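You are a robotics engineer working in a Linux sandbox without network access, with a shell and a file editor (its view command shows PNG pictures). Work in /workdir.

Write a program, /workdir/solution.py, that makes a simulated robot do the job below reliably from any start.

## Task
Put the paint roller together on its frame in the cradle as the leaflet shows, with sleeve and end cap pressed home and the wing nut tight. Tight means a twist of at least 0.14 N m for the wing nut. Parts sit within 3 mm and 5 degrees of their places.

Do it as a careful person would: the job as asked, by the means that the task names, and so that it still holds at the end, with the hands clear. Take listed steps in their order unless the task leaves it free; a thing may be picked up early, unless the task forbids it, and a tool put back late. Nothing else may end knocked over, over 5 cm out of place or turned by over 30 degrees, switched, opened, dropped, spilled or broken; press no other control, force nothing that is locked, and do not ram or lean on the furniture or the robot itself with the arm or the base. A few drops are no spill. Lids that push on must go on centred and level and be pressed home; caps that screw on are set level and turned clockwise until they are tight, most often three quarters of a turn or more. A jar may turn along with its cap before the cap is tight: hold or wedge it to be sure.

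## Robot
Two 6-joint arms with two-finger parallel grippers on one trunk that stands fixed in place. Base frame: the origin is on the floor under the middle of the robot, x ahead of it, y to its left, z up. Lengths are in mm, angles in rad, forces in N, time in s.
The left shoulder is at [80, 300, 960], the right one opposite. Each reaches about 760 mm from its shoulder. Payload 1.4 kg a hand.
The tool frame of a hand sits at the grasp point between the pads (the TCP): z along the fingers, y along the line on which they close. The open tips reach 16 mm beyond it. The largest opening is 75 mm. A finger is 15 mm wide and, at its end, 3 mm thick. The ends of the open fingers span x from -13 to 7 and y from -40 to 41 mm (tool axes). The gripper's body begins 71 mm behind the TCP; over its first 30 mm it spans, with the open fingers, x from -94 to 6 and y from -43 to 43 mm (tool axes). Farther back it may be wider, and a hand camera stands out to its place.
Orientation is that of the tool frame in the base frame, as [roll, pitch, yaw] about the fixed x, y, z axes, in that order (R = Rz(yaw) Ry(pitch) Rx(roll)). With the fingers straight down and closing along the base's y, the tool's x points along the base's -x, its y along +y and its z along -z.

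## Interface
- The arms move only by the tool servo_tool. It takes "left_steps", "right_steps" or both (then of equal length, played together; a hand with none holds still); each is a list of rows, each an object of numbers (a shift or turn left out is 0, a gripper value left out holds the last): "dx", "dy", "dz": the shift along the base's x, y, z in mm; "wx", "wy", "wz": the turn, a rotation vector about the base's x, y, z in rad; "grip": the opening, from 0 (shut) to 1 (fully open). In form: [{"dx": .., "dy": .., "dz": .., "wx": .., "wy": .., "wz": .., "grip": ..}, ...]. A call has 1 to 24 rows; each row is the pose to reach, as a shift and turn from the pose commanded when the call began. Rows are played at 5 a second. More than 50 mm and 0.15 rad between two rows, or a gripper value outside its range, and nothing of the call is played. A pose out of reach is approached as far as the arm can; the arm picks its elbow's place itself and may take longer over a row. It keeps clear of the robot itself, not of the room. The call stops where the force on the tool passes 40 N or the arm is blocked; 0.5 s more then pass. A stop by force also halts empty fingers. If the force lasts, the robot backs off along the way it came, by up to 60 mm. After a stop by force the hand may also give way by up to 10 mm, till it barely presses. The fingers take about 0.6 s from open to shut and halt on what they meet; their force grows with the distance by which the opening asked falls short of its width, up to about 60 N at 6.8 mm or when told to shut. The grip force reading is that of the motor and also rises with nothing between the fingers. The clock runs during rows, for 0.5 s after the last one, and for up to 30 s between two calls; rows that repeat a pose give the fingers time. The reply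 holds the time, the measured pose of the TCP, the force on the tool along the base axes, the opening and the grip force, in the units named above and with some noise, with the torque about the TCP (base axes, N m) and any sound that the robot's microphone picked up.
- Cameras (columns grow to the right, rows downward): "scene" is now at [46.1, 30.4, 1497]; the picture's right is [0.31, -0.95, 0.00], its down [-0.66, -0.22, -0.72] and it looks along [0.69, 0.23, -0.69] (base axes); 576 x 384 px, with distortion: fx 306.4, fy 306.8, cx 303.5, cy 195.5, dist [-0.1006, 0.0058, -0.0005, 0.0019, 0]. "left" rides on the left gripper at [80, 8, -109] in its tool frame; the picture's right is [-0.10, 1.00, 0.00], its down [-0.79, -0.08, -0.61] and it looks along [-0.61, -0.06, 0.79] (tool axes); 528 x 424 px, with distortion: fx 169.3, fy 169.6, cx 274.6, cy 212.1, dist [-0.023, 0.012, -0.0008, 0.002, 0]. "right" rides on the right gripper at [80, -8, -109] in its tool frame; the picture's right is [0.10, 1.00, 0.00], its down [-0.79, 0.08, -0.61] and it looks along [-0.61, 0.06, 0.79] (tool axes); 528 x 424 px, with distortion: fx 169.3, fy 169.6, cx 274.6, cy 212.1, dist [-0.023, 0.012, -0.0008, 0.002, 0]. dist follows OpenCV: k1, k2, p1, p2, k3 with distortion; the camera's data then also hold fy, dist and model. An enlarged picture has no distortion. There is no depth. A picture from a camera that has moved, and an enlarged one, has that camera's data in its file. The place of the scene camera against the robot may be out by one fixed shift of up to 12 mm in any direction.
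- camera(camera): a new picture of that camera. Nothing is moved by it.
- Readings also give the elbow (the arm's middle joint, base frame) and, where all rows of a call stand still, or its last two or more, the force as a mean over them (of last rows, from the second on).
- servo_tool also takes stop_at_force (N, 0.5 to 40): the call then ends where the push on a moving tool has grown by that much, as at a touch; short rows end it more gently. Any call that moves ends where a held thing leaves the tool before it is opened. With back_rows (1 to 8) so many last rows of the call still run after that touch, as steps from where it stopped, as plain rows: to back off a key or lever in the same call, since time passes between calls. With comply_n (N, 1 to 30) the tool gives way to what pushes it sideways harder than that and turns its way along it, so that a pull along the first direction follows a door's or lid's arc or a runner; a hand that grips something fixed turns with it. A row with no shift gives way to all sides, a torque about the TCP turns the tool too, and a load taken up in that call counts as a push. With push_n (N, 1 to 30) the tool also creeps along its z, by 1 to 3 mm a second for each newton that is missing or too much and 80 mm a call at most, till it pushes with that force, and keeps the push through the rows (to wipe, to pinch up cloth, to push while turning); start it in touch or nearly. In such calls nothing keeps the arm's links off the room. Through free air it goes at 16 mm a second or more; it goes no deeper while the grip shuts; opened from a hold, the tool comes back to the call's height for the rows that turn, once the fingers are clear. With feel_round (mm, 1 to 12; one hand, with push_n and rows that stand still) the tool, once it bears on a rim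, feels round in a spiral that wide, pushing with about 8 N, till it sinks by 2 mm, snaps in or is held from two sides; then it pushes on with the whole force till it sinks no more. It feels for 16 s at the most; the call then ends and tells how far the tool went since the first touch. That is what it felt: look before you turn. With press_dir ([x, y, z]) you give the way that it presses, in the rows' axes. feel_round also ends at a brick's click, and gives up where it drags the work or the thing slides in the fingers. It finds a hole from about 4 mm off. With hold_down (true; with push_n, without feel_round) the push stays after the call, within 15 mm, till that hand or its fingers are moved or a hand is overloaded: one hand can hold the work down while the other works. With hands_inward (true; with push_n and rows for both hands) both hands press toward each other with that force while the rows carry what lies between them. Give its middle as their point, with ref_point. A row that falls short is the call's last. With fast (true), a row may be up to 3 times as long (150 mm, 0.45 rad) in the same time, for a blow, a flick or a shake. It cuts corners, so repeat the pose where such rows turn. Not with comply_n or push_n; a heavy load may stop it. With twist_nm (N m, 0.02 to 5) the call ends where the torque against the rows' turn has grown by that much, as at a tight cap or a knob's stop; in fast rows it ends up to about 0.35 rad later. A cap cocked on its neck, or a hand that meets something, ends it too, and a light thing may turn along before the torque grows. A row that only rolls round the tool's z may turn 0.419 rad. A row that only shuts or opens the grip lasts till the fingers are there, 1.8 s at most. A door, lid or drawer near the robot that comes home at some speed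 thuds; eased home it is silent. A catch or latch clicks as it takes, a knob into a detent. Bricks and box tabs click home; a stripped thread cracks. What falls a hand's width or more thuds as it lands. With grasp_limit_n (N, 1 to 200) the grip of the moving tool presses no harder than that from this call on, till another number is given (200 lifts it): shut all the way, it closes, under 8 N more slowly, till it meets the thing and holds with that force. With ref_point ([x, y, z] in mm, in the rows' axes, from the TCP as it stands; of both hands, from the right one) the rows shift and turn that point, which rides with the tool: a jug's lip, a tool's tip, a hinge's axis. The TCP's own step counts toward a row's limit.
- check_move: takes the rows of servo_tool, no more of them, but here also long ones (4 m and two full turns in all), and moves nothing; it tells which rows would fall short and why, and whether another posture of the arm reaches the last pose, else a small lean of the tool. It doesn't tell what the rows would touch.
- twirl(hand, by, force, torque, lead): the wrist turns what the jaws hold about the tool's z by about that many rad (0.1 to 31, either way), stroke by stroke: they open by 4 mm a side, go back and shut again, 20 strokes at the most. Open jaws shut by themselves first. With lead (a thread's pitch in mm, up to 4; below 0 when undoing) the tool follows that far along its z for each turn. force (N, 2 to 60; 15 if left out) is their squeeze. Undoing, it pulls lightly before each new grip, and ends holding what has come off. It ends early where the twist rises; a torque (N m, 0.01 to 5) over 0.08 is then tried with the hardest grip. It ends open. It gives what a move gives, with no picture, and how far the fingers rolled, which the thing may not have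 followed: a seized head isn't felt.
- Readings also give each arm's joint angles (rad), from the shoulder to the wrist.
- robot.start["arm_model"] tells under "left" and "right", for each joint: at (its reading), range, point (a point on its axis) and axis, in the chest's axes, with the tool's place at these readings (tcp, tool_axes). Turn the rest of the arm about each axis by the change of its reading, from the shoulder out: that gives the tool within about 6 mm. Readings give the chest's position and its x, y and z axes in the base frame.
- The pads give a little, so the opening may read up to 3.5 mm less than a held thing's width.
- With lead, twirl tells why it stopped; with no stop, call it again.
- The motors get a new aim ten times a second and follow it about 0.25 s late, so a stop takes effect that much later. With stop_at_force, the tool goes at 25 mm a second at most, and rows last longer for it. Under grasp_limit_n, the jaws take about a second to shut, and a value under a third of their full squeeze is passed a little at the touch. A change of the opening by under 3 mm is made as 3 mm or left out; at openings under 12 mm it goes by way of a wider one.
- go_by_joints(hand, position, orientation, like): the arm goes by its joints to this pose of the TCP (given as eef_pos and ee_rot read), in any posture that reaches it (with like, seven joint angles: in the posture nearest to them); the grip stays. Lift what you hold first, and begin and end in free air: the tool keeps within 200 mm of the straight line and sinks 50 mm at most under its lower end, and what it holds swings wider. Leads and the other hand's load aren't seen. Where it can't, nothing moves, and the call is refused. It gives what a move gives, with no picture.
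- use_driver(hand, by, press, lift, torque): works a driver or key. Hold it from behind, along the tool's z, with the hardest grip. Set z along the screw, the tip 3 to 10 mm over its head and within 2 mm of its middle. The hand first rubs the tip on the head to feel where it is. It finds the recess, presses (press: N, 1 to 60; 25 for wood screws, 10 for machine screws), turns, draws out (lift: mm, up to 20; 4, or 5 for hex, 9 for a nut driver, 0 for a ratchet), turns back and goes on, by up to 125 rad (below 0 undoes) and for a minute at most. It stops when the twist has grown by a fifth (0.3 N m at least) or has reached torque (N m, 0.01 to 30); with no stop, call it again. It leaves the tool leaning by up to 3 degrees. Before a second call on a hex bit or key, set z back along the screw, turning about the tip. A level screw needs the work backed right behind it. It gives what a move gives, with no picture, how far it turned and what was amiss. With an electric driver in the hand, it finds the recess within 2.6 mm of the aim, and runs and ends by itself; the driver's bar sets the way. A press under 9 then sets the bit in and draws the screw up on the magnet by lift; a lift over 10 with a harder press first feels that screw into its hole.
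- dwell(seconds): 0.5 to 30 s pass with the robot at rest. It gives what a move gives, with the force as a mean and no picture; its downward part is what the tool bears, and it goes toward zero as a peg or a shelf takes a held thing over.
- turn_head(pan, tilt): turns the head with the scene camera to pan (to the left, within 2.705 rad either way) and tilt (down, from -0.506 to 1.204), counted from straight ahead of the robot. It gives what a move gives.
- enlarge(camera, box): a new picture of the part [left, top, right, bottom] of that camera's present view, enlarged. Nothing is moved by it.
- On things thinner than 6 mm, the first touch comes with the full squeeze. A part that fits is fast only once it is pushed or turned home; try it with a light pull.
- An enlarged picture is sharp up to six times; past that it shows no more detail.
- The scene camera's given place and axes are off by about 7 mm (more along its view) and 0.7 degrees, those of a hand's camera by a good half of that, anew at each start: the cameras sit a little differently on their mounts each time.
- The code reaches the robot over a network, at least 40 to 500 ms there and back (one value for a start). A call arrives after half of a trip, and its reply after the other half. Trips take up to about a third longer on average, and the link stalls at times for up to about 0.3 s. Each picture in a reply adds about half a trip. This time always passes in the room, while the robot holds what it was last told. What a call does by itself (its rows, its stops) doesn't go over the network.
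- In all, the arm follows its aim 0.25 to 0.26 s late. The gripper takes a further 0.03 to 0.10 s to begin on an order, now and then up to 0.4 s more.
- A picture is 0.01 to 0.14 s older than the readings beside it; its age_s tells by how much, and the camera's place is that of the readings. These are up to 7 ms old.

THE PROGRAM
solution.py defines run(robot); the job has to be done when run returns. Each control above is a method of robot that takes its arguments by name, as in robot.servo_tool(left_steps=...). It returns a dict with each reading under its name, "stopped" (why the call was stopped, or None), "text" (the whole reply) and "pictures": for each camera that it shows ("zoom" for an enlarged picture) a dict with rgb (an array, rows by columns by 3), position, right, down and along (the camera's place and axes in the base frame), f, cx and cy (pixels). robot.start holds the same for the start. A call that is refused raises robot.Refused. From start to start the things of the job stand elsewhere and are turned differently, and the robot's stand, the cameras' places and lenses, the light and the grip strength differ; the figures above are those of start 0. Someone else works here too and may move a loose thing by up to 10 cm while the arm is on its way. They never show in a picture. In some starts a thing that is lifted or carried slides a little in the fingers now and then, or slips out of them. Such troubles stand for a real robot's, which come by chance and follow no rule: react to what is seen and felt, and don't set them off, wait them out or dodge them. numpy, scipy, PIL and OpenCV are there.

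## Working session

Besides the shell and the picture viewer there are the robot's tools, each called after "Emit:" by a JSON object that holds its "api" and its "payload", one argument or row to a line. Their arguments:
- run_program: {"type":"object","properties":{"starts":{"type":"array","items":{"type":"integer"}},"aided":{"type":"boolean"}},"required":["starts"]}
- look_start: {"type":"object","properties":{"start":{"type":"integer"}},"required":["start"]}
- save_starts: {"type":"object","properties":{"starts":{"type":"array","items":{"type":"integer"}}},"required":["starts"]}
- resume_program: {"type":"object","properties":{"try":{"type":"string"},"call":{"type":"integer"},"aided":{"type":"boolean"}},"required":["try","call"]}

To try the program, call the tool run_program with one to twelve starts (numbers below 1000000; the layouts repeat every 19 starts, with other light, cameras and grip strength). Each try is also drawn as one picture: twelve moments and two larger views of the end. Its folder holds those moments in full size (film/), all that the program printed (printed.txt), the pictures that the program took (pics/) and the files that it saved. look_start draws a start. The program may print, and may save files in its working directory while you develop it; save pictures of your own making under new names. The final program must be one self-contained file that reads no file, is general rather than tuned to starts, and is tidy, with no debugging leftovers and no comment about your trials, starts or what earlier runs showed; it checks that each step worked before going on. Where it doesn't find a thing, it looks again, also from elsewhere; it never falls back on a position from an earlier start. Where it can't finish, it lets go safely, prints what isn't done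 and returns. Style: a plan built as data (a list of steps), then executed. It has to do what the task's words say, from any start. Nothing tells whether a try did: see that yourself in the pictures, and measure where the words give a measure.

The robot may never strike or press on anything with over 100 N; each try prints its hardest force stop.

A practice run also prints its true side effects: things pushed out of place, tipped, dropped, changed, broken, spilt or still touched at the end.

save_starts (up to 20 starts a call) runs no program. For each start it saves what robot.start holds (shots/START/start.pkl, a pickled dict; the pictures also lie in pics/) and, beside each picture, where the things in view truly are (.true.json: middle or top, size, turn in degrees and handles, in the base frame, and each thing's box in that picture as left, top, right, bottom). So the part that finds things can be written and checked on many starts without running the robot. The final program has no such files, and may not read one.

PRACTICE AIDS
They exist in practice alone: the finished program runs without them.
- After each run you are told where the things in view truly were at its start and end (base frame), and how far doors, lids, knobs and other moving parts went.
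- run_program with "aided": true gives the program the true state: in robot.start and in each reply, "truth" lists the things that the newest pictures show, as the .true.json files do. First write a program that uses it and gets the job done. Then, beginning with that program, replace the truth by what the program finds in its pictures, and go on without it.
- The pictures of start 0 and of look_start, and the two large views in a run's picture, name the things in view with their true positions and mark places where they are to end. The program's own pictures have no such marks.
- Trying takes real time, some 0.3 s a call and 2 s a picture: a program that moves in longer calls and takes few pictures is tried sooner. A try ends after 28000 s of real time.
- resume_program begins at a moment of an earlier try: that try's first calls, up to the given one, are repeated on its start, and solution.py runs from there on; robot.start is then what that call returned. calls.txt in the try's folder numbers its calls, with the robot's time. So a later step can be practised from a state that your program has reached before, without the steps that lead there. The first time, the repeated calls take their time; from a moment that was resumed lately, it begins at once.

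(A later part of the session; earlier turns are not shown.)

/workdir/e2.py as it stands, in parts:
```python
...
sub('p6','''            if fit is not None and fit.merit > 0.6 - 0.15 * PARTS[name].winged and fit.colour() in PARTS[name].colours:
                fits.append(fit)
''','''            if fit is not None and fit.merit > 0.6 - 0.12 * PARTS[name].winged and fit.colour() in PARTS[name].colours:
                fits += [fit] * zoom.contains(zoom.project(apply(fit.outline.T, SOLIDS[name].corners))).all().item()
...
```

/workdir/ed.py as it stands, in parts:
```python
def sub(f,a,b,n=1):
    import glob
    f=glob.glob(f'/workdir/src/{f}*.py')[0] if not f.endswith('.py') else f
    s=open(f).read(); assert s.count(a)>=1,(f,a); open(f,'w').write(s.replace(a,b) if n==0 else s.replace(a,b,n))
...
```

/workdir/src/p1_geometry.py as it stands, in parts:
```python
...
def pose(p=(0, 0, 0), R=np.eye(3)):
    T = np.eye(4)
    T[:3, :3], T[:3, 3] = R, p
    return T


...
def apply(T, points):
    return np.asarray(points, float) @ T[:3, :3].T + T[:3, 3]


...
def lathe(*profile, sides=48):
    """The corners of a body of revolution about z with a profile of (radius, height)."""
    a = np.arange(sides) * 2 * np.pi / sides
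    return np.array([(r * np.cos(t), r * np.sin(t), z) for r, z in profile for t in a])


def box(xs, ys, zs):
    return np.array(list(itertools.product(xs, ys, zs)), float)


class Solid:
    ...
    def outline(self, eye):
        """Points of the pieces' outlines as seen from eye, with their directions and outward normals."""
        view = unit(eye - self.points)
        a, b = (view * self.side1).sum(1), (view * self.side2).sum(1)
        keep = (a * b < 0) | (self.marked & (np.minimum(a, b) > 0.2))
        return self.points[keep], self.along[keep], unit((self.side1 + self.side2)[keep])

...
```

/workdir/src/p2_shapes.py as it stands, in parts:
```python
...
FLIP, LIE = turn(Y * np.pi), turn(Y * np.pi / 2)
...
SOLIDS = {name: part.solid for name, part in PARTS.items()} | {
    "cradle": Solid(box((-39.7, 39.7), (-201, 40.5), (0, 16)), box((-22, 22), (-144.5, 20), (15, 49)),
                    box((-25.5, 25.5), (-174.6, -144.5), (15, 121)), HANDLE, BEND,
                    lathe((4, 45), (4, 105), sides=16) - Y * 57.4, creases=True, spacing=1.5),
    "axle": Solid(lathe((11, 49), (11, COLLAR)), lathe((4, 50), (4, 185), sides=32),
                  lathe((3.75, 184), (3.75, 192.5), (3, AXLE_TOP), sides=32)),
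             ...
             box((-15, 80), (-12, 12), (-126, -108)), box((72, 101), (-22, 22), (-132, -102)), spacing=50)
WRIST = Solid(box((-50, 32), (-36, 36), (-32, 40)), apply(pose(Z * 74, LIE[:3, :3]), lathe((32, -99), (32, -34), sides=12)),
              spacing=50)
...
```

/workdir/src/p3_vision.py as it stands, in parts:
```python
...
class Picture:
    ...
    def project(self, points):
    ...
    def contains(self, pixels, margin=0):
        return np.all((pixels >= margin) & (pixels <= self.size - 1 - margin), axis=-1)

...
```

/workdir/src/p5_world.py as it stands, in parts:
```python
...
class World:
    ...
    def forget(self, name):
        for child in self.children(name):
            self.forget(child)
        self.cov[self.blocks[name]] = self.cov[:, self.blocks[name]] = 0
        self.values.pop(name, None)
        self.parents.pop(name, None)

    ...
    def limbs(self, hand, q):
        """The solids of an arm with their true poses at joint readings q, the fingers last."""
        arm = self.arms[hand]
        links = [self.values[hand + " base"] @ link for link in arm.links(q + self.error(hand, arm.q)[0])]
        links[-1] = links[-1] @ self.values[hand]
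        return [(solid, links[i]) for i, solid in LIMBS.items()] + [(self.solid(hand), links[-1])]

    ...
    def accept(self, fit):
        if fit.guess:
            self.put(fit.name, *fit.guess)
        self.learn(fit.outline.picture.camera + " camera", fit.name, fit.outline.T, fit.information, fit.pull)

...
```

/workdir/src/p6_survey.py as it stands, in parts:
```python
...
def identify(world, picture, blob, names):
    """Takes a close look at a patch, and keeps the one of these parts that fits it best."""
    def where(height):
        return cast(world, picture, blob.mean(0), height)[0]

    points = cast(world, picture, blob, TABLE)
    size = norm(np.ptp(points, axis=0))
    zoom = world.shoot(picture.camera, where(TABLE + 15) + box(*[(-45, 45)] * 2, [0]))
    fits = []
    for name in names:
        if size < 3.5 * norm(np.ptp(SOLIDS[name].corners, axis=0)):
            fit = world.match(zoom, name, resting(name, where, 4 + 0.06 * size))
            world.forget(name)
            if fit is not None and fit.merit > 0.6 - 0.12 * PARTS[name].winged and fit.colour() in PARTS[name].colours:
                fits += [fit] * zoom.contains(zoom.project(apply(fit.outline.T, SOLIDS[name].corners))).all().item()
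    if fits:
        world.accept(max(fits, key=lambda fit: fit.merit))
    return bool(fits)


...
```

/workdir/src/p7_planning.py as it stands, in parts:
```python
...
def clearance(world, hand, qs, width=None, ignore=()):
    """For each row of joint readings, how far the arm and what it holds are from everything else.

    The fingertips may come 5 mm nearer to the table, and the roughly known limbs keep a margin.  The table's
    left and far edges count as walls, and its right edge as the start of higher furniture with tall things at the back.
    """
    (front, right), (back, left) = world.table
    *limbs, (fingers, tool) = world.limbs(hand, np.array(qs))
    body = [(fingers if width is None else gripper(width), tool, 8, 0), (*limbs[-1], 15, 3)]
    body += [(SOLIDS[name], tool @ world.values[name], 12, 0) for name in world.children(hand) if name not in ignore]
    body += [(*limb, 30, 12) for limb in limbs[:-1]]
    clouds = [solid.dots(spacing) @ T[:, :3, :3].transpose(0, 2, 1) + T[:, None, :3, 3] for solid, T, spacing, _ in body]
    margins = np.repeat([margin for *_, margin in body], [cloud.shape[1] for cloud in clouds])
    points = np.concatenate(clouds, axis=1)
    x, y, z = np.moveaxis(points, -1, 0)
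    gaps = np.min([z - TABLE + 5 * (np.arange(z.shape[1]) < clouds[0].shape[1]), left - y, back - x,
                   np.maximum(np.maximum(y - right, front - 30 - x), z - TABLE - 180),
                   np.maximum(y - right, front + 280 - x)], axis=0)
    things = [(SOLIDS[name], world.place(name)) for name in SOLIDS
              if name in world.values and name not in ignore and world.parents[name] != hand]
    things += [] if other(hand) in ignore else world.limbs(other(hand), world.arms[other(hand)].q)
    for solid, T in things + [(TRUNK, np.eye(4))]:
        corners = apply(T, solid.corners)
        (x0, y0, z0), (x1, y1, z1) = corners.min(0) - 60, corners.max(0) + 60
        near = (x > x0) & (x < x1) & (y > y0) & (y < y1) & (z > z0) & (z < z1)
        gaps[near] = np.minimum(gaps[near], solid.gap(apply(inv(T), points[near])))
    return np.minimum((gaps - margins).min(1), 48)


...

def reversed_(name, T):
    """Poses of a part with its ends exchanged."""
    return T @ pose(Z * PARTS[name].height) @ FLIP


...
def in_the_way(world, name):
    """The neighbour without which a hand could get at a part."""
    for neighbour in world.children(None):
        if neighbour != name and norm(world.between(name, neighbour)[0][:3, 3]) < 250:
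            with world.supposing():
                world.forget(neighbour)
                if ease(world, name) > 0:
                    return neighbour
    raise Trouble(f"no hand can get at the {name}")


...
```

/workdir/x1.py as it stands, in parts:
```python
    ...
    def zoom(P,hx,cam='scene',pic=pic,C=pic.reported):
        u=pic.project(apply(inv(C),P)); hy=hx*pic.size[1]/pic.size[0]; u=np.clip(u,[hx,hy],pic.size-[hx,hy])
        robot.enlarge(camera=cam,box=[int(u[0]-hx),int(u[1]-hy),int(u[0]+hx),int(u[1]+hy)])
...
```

```bash
cd /workdir && cat src/p9* && cat dev.py build.py
```

```text
# ------------------------------------------------------------------------------------------ job

TIGHT = 0.3     # N m as read: the twist asked for, and the joints' friction with a margin


def get_ready(world):
    """Lifts the hands out of the way and finds the cradle, the table and the leaflet."""
    for arm in world.arms.values():
        T = arm.tool(arm.q)
        arm.follow([arm.solve(pose((*T[:2, 3], 1000), lean(0, 20 * DEG))), home(arm)])
        arm.synchronise()
    for pan, tilt in ((0, 0.92), (0.15, 0.85), (-0.15, 1), (0.5, 0.8), (-0.5, 0.8)):
        picture = world.turn_head(pan, tilt)
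        if find_cradle(world, picture):
            find_table(world, picture)
            if find_leaflet(world, picture):
                return
    raise Trouble("the cradle or the leaflet isn't seen")


def calibrate(world, hand):
    """Learns an arm's errors from how its camera sees its fingers and the cradle."""
    world.see(world.shoot(hand, apply(world.place(hand), box((0, 5), (-40, 40), (-25, 16)))), hand)
    seen = 0
    for across in (X, Y, unit(X + Y), unit(X - Y)):
        if seen < 2 and watch(world, hand, apply(world.place("cradle"), (0, -50, 110)), across):
            picture = world.shoot(hand, np.vstack([corners(world, "cradle"), corners(world, "axle")]), 25)
            seen += bool(world.see(picture, "cradle") and world.see(picture, "axle"))
    park(world)
    if not seen:
        raise Trouble(f"the {hand} camera doesn't see the cradle")


def search(world, name):
    """Looks for a part from above with the hands' cameras."""
    for x, y in ((90, -80), (60, 150), (-130, 60), (-120, -220), (60, -280), (-80, 330)):
        point = apply(world.place("axle"), (x, y, 0))
        for hand in sorted(HANDS, key=lambda hand: norm(world.arms[hand].base - point)):
            if watch(world, hand, point):
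                picture = world.shoot(hand)
                world.see(picture, "cradle")
                find_parts(world, picture, [name], patience=4)
                park(world)
                if name in world.values:
                    return
    raise Trouble(f"the {name} isn't seen")


def locate(world, name):
    """Finds a part that isn't mounted: on the table, else on the axle, else where the scene camera can't see it."""
    survey(world)
    if name not in world.values and measure(world, name, ["scene"], anywhere=True) is None:
        search(world, name)
    if name in world.tops and abs(world.place(name)[:3, 2] @ world.tops[name]) < 0.7:
        del world.tops[name]


def move_aside(world, name):
    """Sets a part down in the open."""
    grasp, place, stage = choose(world, name, aside=True)
    pick(world, name, grasp, place)
    set_down(world, name, stage)


def make_room(world):
    """Moves into the open each part that the growing roller would put out of reach."""
    for turn_, name in enumerate(PARTS):
        with contextlib.suppress(Trouble):
            if name not in world.values:
                locate(world, name)
        if world.parents.get(name, "axle") is None:
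            with world.supposing():
                for earlier in list(PARTS)[:turn_]:
                    world.put(earlier, "axle", pose(Z * PARTS[earlier].seat), np.zeros(6))
                later = ease(world, name)
            if later < 0.2 and ease(world, name) > later + 0.1:
                move_aside(world, name)
                survey(world)


def fetch(world, name, fitness=None):
    """Takes up a part with a hold that suits its use, after clearing its way or setting it down anew if need be."""
    for _ in range(5):
        locate(world, name)
        if world.parents[name] == "axle":
            return
        if name == SLEEVE and name not in world.tops and fitness is None:
            find_top(world)
        elif not reaches(world, name):
            move_aside(world, in_the_way(world, name))
        else:
            grasp, place, stage = choose(world, name, fitness)
            pick(world, name, grasp, place)
            if stage is None:
                return
            set_down(world, name, stage)
    raise Trouble(f"no hold on the {name} suits its use")


def stand(world, name):
    """Has a part stand on end in the open."""
    for _ in range(3):
        locate(world, name)
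        spots = free_spots(world, name)
        if world.place(name)[2, 2] > 0.9 and any(norm(world.place(name)[:3, 3] - spot) < 60 for spot in spots):
            return
        puts = reaches(world, name, pose(spots[0]))
        fetch(world, name, lambda grasp: puts[grasp][0] - 0.2 if grasp in puts else -np.inf)
        if world.grasps[name] not in puts:
            raise Trouble(f"the {name} has turned in the fingers")
        set_down(world, name, puts[world.grasps[name]][1])
    raise Trouble(f"the {name} doesn't stand")


def find_top(world):
    """Finds the sleeve's top end, which alone has a catch for the end cap: laid in there, the cap stays a little proud."""
    if SLEEVE not in world.tops:
        stand(world, SLEEVE)
        fetch(world, CAP)
        proud = try_cap(world)
        if not -1 < proud < 2.5:
            raise Trouble(f"the {CAP} hasn't dropped into the {SLEEVE}")
        world.tops[SLEEVE] = Z if proud > 0.7 else -Z
    if world.parents.get(CAP) == SLEEVE:
        survey(world)
        move_aside(world, CAP)


def mount(world, name):
    """Puts a part on the axle."""
    part, cameras = PARTS[name], []
    world.hush()
    if world.parents.get(name) != "axle":
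        fetch(world, name)
    if world.parents[name] in HANDS:
        cameras = thread(world, name)[1:]
        leave(world, name)
    elif on_axle(world, name)[1] > part.seat + part.snug + 3 and not part.winged:
        cameras = nudge_down(world, name)
    if measure(world, name, cameras + ["scene"]) is None or on_axle(world, name)[1] > part.seat + part.snug + 3:
        world.forget(name)
        raise Trouble(f"the {name} isn't down on the axle")


def nudge_down(world, name):
    """Pushes lightly on a part that has stuck on its way down the axle."""
    hand, cameras = touch(world, name, 2 * PARTS[name].radius - 8)
    world.arms[hand].push(-8 * Z, TIP)
    clear_axle(world, hand)
    return cameras


def press(world, name, width):
    """Presses a part with two fingertips, this far apart, harder each time till it has snapped and is seen to be down."""
    hand, cameras = touch(world, name, width)
    for force in (16, 21, 26, 31):
        world.arms[hand].push(-force * Z, TIP)
        height = measure(world, name, cameras[::-1])
        if height is None or height < 2.2 and world.heard("snap"):
            break
        nod(world, hand, TABLE + PARTS[name].seat + PARTS[name].height + height - apply(world.place(hand), TIP)[2] - 5)
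    clear_axle(world, hand)
    height = measure(world, name, cameras + ["scene"])
    if height is None or height > 2.5:
        raise Trouble(f"the {name} isn't home")
    if not world.heard("snap"):
        world.doubts.append(f"the {name} is down, but wasn't heard to snap home")


def tighten(world):
    """Runs the wing nut down by quarter turns, held by its tips and by its sides in turn, and makes it tight."""
    if world.parents.get(NUT) != "axle":
        mount(world, NUT)
    hand, tilt, low, high = swivel(world)
    middle = spanner(world, (low + high) / 2, tilt)
    park(world, [other(hand)])
    travel(world, hand, world.joints(hand, pose(Z * 45) @ middle), SPAN)
    find_nut(world, hand)
    steer(world, hand, spanner(world, (low + high) / 2, tilt))
    down = False
    for _ in range(70):
        yaw = yaw_of(world.values[NUT])
        if down:
            # Fingers that close at a slant to the wings bear on them squarely, and can't slip off.
            starts = np.linspace(low + 25 * DEG, high, 30)
            slants = (yaw + 90 * DEG - starts) % np.pi
            best = np.argmin(np.abs(slants - 40 * DEG) + 0.2 * np.abs(starts - (low + high) / 2))
            start, squeeze = starts[best], 20 if slants[best] < 60 * DEG else 40
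            end = start - np.clip(90 * DEG - slants[best], 10 * DEG, 25 * DEG)
        else:
            start, squeeze = high - (high - yaw) % (90 * DEG), 15
            end = max(high - (100 if abs(wrap(start - yaw, np.pi)) < 0.1 else 115) * DEG, low)
        twist, turned, height = stroke(world, hand, tilt, start, end, squeeze)
        if down and twist > TIGHT and turned < 8 * DEG:
            rise(world, hand, 50)
            return
        down = height < 1.5 and (twist > TIGHT or turned < max(start - end - 35 * DEG, (start - end) / 2))
    raise Trouble(f"the {NUT} doesn't come tight")


def inspect(world):
    """Takes the hands clear and sees that the parts which show are at their places."""
    park(world)
    for name in (SLEEVE, CAP, "bush", NUT):
        height = measure(world, name, ["scene"])
        if height is not None and abs(height) > 3:
            raise Trouble(f"the {name} is {height:.0f} mm off its place")


def recover(world):
    """Leaves a held part on the axle or on the table, and takes the empty hands into the open."""
    for hand, arm in world.arms.items():
        for name in world.children(hand):
            arm.grip(PARTS[name].squeeze)
            if not holding(world, name):
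                world.forget(name)
                world.tops.pop(name, None)
            elif started(world, name):
                leave(world, name)
            else:
                withdraw(world, hand)
                put_back(world, name)
        if arm.squeeze > 3:
            arm.fingers(arm.width + 16, rows=3)
        withdraw(world, hand)
    park(world)


PLAN = [
    (get_ready,),
    (calibrate, "left"),
    (calibrate, "right"),
    (make_room,),
    (mount, "hub"),
    (mount, "spacer tube"),
    (find_top,),
    (mount, SLEEVE),
    (press, SLEEVE, 42),
    (mount, CAP),
    (press, CAP, 24),
    (mount, "bush"),
    (mount, NUT),
    (tighten,),
    (inspect,),
]


def execute(world, plan, attempts=5):
    """Does the steps in their order, each anew after a mishap.  Gives those that aren't done."""
    mishaps = Trouble, world.robot.Refused, np.linalg.LinAlgError
    for done, (step, *details) in enumerate(plan):
        for _ in range(attempts):
            try:
                step(world, *details)
                break
            except mishaps as trouble:
                print(f"{step.__name__}: {trouble}")
            for _ in range(attempts):
                with contextlib.suppress(*mishaps):
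                    recover(world)
                    break
        else:
            return plan[done:]
    return []


def run(robot):
    world = World(robot)
    undone = execute(world, PLAN)
    for step, *details in undone:
        print("Not done:", step.__name__, *details[:1])
    for doubt in world.doubts:
        print("Not sure:", doubt)
    if not undone and not world.doubts:
        print("The roller is assembled and its wing nut is tight.")
import pickle, time, traceback, sys
np.set_printoptions(precision=2, suppress=True, linewidth=170)
NOTES=[]
def note(*a):
    NOTES.append(f'[{len(REC.log)+REC.base} t{REC.clock:.0f}] '+' '.join(f'{x:.2f}' if isinstance(x,float) else str(x) for x in a))
class Recorder:
    def __init__(s, robot): s.r=robot; s.start=robot.start; s.Refused=robot.Refused; s.log=[]; s.tag=''; s.clock=0; s.truth={}; s.base=0; s.states={}
    def __getattr__(s, name):
        f=getattr(s.r,name)
        def call(**k):
            try: r=f(**k)
            except s.Refused as e: note('REFUSED',name,e); raise
            s.clock=r.get('clock',s.clock)
            for t in r.get('truth',[]) or []: s.truth[t['name']]=t
            e=dict(r,name=name,args=k,tag=s.tag,n=len(s.log)+1+s.base,fits=[],pictures=r.get('pictures',{}) if name in('camera','enlarge') else {})
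            if name=='servo_tool': e['aim']={h:a.aim for h,a in W.arms.items()}
            s.log.append(e)
            if r.get('stopped'): note('STOP',r['stopped'])
            if r.get('heard'): note('HEARD',r['heard'])
            return r
        return call
def _pack(x): return (x.hand,tuple(vars(x.hold).values()),x.tilt,'G') if isinstance(x,Grasp) else x
def _unpack(x): return Grasp(x[0],Hold(*x[1]),x[2]) if isinstance(x,tuple) and x[-1:]==('G',) else x
def state(w):
    return dict(grasps={k:_pack(g) for k,g in w.grasps.items()},cov=w.cov.astype(np.float64),values=dict(w.values),parents=dict(w.parents),mounts=w.mounts,table=w.table,extra={k:v for k,v in vars(w).items() if k not in('cov','values','parents','mounts','table','robot','arms','lenses','blocks','grasps')},
      arms={h:{k:(v.copy() if hasattr(v,'copy') else v) for k,v in vars(a).items() if k!='robot'} for h,a in w.arms.items()},lenses={c:dict(size=l.size,f=l.f,c=l.c,dist=l.dist) for c,l in w.lenses.items()})
def restore(robot,s):
    w=World.__new__(World); w.robot=robot; w.blocks={n:slice(6*i,6*i+6) for i,n in enumerate(World.NAMES)}; w.arms={}; w.lenses={}
    for k in('cov','values','parents','mounts','table'): setattr(w,k,s[k])
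    vars(w).update(dict(dict(tops={},doubts=[]),**s['extra'])); w.grasps={k:_unpack(g) for k,g in s.get('grasps',{}).items()}
    if len(w.cov)<6*len(World.NAMES): w.cov=np.pad(w.cov,(0,6*len(World.NAMES)-len(w.cov)))
    for h,d in s['arms'].items(): a=w.arms[h]=Arm.__new__(Arm); vars(a).update(dict(dict(astray=False,heard='',sign=np.array([-1,1,1,1,-1,-1.]) if h=='left' else np.ones(6),zero=np.array([0,0,-.2403,.24,1.5708*(1 if h=='left' else -1),0])),**d),robot=robot)
    for c,d in s['lenses'].items(): l=w.lenses[c]=Picture.__new__(Picture); vars(l).update(d)
    return w
_init=World.__init__
def _i(s,r):
    global W; W=s; _init(s,r)
World.__init__=_i
_match=World.match
def _m(s,pic,name,g):
    f=_match(s,pic,name,g)
    if f is not None and len(f.outline)>=15 and f.merit>-9:
        gg,ss=f.outline.edges(2); e=[e for e in REC.log if any(p['rgb'] is pic.rgb for p in e['pictures'].values())]
        if e: e[-1]['fits'].append(dict(name=name,support=f.support,merit=f.merit,px=f.outline.pixels.astype(np.float32),good=(np.abs(gg)<1)&(ss>.4),nudge=f.nudge,T=f.outline.T))
    return f
World.match=_m
_see=World.see
def _s(s,pic,name,*a,**k):
    r=_see(s,pic,name,*a,**k)
    if r is False and (name=='stack' or s.parents.get(name)!='axle' and name!='axle'): note('  unseen',name,pic.camera)
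    return r
World.see=_s
def _short(x):
    if isinstance(x,Grasp): return f'{x.hand[0]}/{x.hold.station}{"" if x.hold.plain else "*"}/{x.tilt/DEG:.0f}'
    if isinstance(x,(tuple,list)): return '('+','.join(map(_short,x))+')'
    if isinstance(x,np.ndarray): return 'T'+str(x[:3,3].round()) if x.shape==(4,4) else str(x.round(2))
    return f'{x:.2f}' if isinstance(x,float) else str(x)
def _trace(n,keep):
    f=globals()[n]
    @functools.wraps(f)
    def g(w,*a,**k):
        old=REC.tag
        if keep: REC.tag=n+' '+' '.join(x for x in a[:1] if isinstance(x,str)); REC.states[len(REC.log)+REC.base,n]=pickle.dumps((state(w),[_pack(x) for x in a])); note('>',n,_short(a))
        try: r=f(w,*a,**k)
        except Trouble as e:
            if not hasattr(e,'said'): e.said=1; note('TROUBLE',e)
            raise
        finally: REC.tag=old
        if n=='look_at_work': T=w.between('axle',a[1])[0]; note('   at',T[:3,3],'lean',T[:2,2]/DEG,'w',w.arms[a[0][0]].width if a[0][0] in HANDS else '')
        elif n=='stroke': e=[e for e in REC.log if e['name']=='servo_tool'][-2]; note(f'   stroke {a[2]/DEG:.0f}>{a[3]/DEG:.0f} F{a[4]} tz {r[0]} turned {r[1]/DEG:.0f} h {r[2]:.1f} w',e[a[0]+'_width'],'yaw',round(yaw_of(w.values[NUT])/DEG%180))
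        elif n=='measure' and (REC.tag.startswith('tighten') or not REC.tag) and r is not None: pass
        elif n=='try_cap': note('   PROUD',r,w.values[CAP][:3,3],w.values[CAP][:2,2]/DEG,'truth tilt',REC.truth.get('roller sleeve',{}).get('tilt'))
        elif n=='pick': note('   held',offset(inv(a[1].tool),w.values[a[0]])*[1,1,1,57,57,57],'w',w.arms[a[1].hand].width)
        elif r is not None and n!='survey': note('   ',n,'=',_short(r))
        return r
    globals()[n]=g; return f,g
_map=dict([_trace(n,True) for n in 'get_ready calibrate mount survey pick set_down thread leave press make_room find_top stand try_cap search nudge_down move_aside put_back tighten inspect recover'.split() if n in globals()]+[_trace(n,False) for n in 'choose measure look_at_work stroke swivel ease'.split() if n in globals()])
PLAN=[(_map.get(s[0],s[0]),*s[1:]) for s in PLAN]
_run=run
def run(robot):
    global REC,W
    REC=Recorder(robot); t0=time.time()
    try:
        if 'SAVED' in globals():
            import base64,zlib
            S=pickle.loads(zlib.decompress(base64.b64decode(SAVED))); key=min(S,key=lambda k:norm(S[k][0]-np.r_[robot.start['left_eef_pos'],robot.start['right_eef_pos']]))
            st,args=pickle.loads(S[key][1]); W=restore(REC,st); REC.base=key[1]
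            args=[_unpack(x) for x in args]
            if 'resumed' in globals(): resumed(W,*args)
            else: execute(W,PLAN[[(s[0].__name__,*s[1:2]) for s in PLAN].index((key[2],*args[:1])):])
        else: _run(REC)
    except Exception: print(''.join(traceback.format_exc().splitlines(True)[-5:])); note(traceback.format_exc())
    finally:
        pickle.dump(dict(start=dict(robot.start),log=REC.log,states=REC.states),open('log.pkl','wb')); open('notes.txt','w').write('\n'.join(NOTES)+'\n')
        print('calls',len(REC.log),'pics',sum(bool(e['pictures']) for e in REC.log),'clock',REC.clock,'real',round(time.time()-t0))
"""python3 build.py final | dev [extra files] [run_dir:call:step ...] -> solution.py"""
import sys,glob,pickle,zlib,base64,numpy as np
s=''.join(open(p).read() for p in sorted(glob.glob('src/p*.py')))
if sys.argv[1]!='final':
    S={}
    for a in sys.argv[2:]:
        if ':' not in a: s+='\n\n'+open(a).read()+'\n'; continue
        r,n,step=a.split(':'); D=pickle.load(open(f'runs/{r}/log.pkl','rb')); e=[e for e in D['log'] if e['n']<=int(n) and 'left_eef_pos' in e][-1]
        S[r,int(n),step]=(np.r_[e['left_eef_pos'],e['right_eef_pos']],D['states'][int(n),step])
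    if S: s+='\nSAVED=%r\n'%base64.b64encode(zlib.compress(pickle.dumps(S)))
    s+='\n'+open('dev.py').read()
open('solution.py','w').write(s); compile(s,'solution.py','exec'); print(len(s.splitlines()),'lines')
```

```bash
cd /workdir && cat t13.py t18.py lib.py ed.py
```

```text
exec(open('lib.py').read())
LEAF={0:(86,81),1:(73,56),3:(110,13),4:(107,-71),5:(141,23),6:(114,31),7:(146,-95),8:(120,25),10:(155,22),12:(143,-34),13:(154,56),14:(154,-59)}
def true_world(st):
    w=World(Still(start_of(st))); tr=truth_of(st); c=np.array(tr['roller frame']['centre'])+[0,100,0]; c[2]=740
    w.put('cradle',None,pose(c),np.zeros(6)); w.put('axle','cradle',np.eye(4),np.zeros(6)); w.table=c[:2]+[[-247,-410],[375,492]]
    w.put('leaflet',None,pose(c+[*LEAF.get(st,(140,0)),0]),np.zeros(6))
    for n,p in PARTS.items():
        t=tr[TN[n]]; T=p.rests()[1 if t['tilt']>45 else 0][0]; T=turn(Z*(t['yaw']-90)*DEG)@T; mid=apply(T,Z*p.height/2)
        w.put(n,None,pose(np.r_[(t['centre']-mid)[:2],740])@T,np.zeros(6))
    for h,y in (('left',1),('right',-1)): w.arms[h].q=w.arms[h].solve(pose((230,y*320,1010),lean(0,20*DEG)))
    return w
def sh(n,g): return f"{n[:4]} {g.hand[0]}{PARTS[n].holds.index(g.hold)} b{g.tilt/DEG:.0f}"
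if __name__=='__main__':
  for st in eval(sys.argv[1]):
    w=true_world(st); print(st,w.place('axle')[:2,3],end=': ')
    for n,p in PARTS.items():
        t0=time.time()
        try:
            tk=reaches(w,n); g,_,S=choose(w,n); m=mounting(w,n,g)
            print(f"{sh(n,g)} m{tk[g][0]:.2f}",f"+{m[0]:.2f} drop{m[2]-p.seat:.0f}" if S is None else f'STAGE {angle(S[:3,2],Z)/DEG:.0f}',f'{time.time()-t0:.0f}s',end=' | ',flush=True)
        except Trouble as e: print(n,'FAIL',end=' | ')
        w.put(n,'axle',pose(Z*p.seat),np.zeros(6))
    print()
exec(open('t13.py').read().split("if __name__")[0])
st,n=int(sys.argv[1]),sys.argv[2]; w=true_world(st)
if len(sys.argv)<4:
  for m,p in PARTS.items():
    if m==n: break
    w.put(m,'axle',pose(Z*p.seat),np.zeros(6))
T=w.place(n); pl=alike(w,n,T)
def who(hand,q,op):
    L=w.limbs(hand,q); L[-1]=(gripper(op),L[-1][1]); B=[(f'L{i+1}',s,T) for i,(s,T) in enumerate(L[:3])]+[(f'palm{i}',Solid(p,spacing=50),L[3][1]) for i,p in enumerate(PALM.pieces)]+[('fing',*L[4])]
    r=[]
    for nm,s,T in B:
        pts=apply(T,s.dots(8)); r+=[(round(SOLIDS[o].gap(apply(inv(w.place(o)),pts)).min()),nm,o) for o in SOLIDS if o in w.values and o!=n]+[(round(pts[:,2].min()-740+5*(nm=='fing')),nm,'table')]
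    return ' '.join(f'{a}:{b}-{c[:4]}' for a,b,c in sorted(r)[:3])
res=[]
for hand in HANDS:
  for k,h in enumerate(PARTS[n].holds):
    for g in grasps_at(n,hand,h):
        tools=pl@g.tool; q=w.joints(hand,tools); q2=w.joints(hand,pose(Z*HOVER)@pl@g.before); l=np.minimum(w.arms[hand].leeway(q),w.arms[hand].leeway(q2)); ok=l>-0.1
        if ok.any():
            c=clearance(w,hand,q[ok],h.opening,(n,other(hand))); c2=clearance(w,hand,q2[ok],h.opening,(n,other(hand))); m=np.minimum(c,c2)+np.minimum(l[ok]-.04,0)*30; i=np.argmax(m)
            res.append((m[i],f'{hand[0]}{k} {g.tilt/DEG:.0f}: c {c[i]:.1f}/{c2[i]:.0f} l{l[ok][i]:.2f} q{(q[ok][i]/DEG).round()}',hand,q[ok][i],q2[ok][i],h.opening))
for m,t,hand,q,q2,op in sorted(res,key=lambda r:-r[0])[:5]: print(t,who(hand,q,op),'|',who(hand,q2,op))
import glob as _g
for _p in sorted(_g.glob('/workdir/src/p*.py')): exec(compile(open(_p).read(),_p,'exec'))
import pickle,sys,json,time
from PIL import Image, ImageDraw
from show import sheet
np.set_printoptions(precision=2,suppress=True,linewidth=170)
def start_of(st): return pickle.load(open(f'/workdir/shots/{st%19}/start.pkl','rb'))
def truth_of(st):
    t=json.load(open(f'/workdir/shots/{st%19}/pics/000_scene.true.json')); t=t if isinstance(t,list) else t['things']
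    return {x['name']:x for x in t}
class Still:
    def __init__(s,start): s.start=start
from show import load
TN={'hub':'roller hub','spacer tube':'spacer tube','sleeve':'roller sleeve','end cap':'roller end cap','bush':'brass bush','wing nut':'wing nut'}
def drawfit(fit,txt=''):
    o=fit.outline; im=Image.fromarray(o.picture.rgb); d=ImageDraw.Draw(im)
    if len(o):
        g,s=o.edges(2)
        for (u,v),gg,ss in zip(o.pixels,g,s): d.rectangle([u-.4,v-.4,u+.4,v+.4],fill=(0,255,0) if abs(gg)<1 and ss>.4 else (255,0,0))
    d.text((3,15),f'{fit.name} {fit.support:.2f} m {fit.merit:.2f} {txt}',fill=(255,0,255)); return im
def picof(e):
    cam=e['args']['camera']; return Picture(cam,e['pictures']['zoom' if e['name']=='enlarge' else cam])
def world_at(r,n):
    """saved world at or before call n, with the arms as read at n"""
    D=pickle.load(open(f'/workdir/runs/{r}/log.pkl','rb')); key=max([k for k in D['states'] if k[0]<=n],key=lambda k:k[0]); st,args=pickle.loads(D['states'][key])
    src=open('/workdir/dev.py').read(); exec(src[src.index('def _pack'):src.index('_init=')],globals())
    w=restore(Still(D['start']),st); e=[e for e in D['log'] if e['n']<=n and 'left_eef_pos' in e][-1]
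    for a in w.arms.values(): a.read(e)
    return w,D
def sub(f,a,b,n=1):
    import glob
    f=glob.glob(f'/workdir/src/{f}*.py')[0] if not f.endswith('.py') else f
    s=open(f).read(); assert s.count(a)>=1,(f,a); open(f,'w').write(s.replace(a,b) if n==0 else s.replace(a,b,n))
def fn(f,name,new):
    """replace top-level def/class `name` by text"""
    import glob,re
    f=glob.glob(f'/workdir/src/{f}*.py')[0]; s=open(f).read()
    m=re.search(r'^(?:@.*\n)*(?:def|class) '+name+r'\b.*?(?=\n\n\n|\Z)',s,re.S|re.M) if False else re.search(r'^(?:def|class) '+name+r'\b.*?(?=\n\n\n|\n\Z)',s,re.S|re.M); assert m,name
    open(f,'w').write(s[:m.start()]+new.strip('\n')+s[m.end():] if new else s[:m.start()]+s[m.end()+3:])
```

```bash
cd /workdir && python3 - <<'E'
from ed import *
sub('p7',"body += [(*limb, 30, 12) for limb in limbs[:-1]]","body += [(*limb, 30, 9) for limb in limbs[:-1]]")
sub('p2',"box((-50, 32), (-36, 36), (-32, 40)), apply(pose(Z * 74, LIE[:3, :3]), lathe((32, -99), (32, -34), sides=12))","box((-50, 32), (-36, 36), (-32, 40)), apply(pose(Z * 71, LIE[:3, :3]), lathe((34, -99), (34, -34), sides=12))")
sub('p6',"""                fits += [fit] * zoom.contains(zoom.project(apply(fit.outline.T, SOLIDS[name].corners))).all().item()
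""","""                fits.append(fit)
""")
sub('p6',"""    if fits:
        world.accept(""","""    fits = [fit for fit in fits if zoom.contains(zoom.project(apply(fit.outline.T, SOLIDS[fit.name].corners))).all()]
    if fits:
        world.accept(""")
sub('p7',"reversed_","end_for_end",0)
sub('p7',"""                    return neighbour
    raise Trouble""","""                    return neighbour
    world.forget(name)
    raise Trouble""")
E
python3 build.py dev && cp -r src old/src_0900 && (python3 t13.py "range(0,19)" > t13.out 2>&1 &)
```

```text
2132 lines
```

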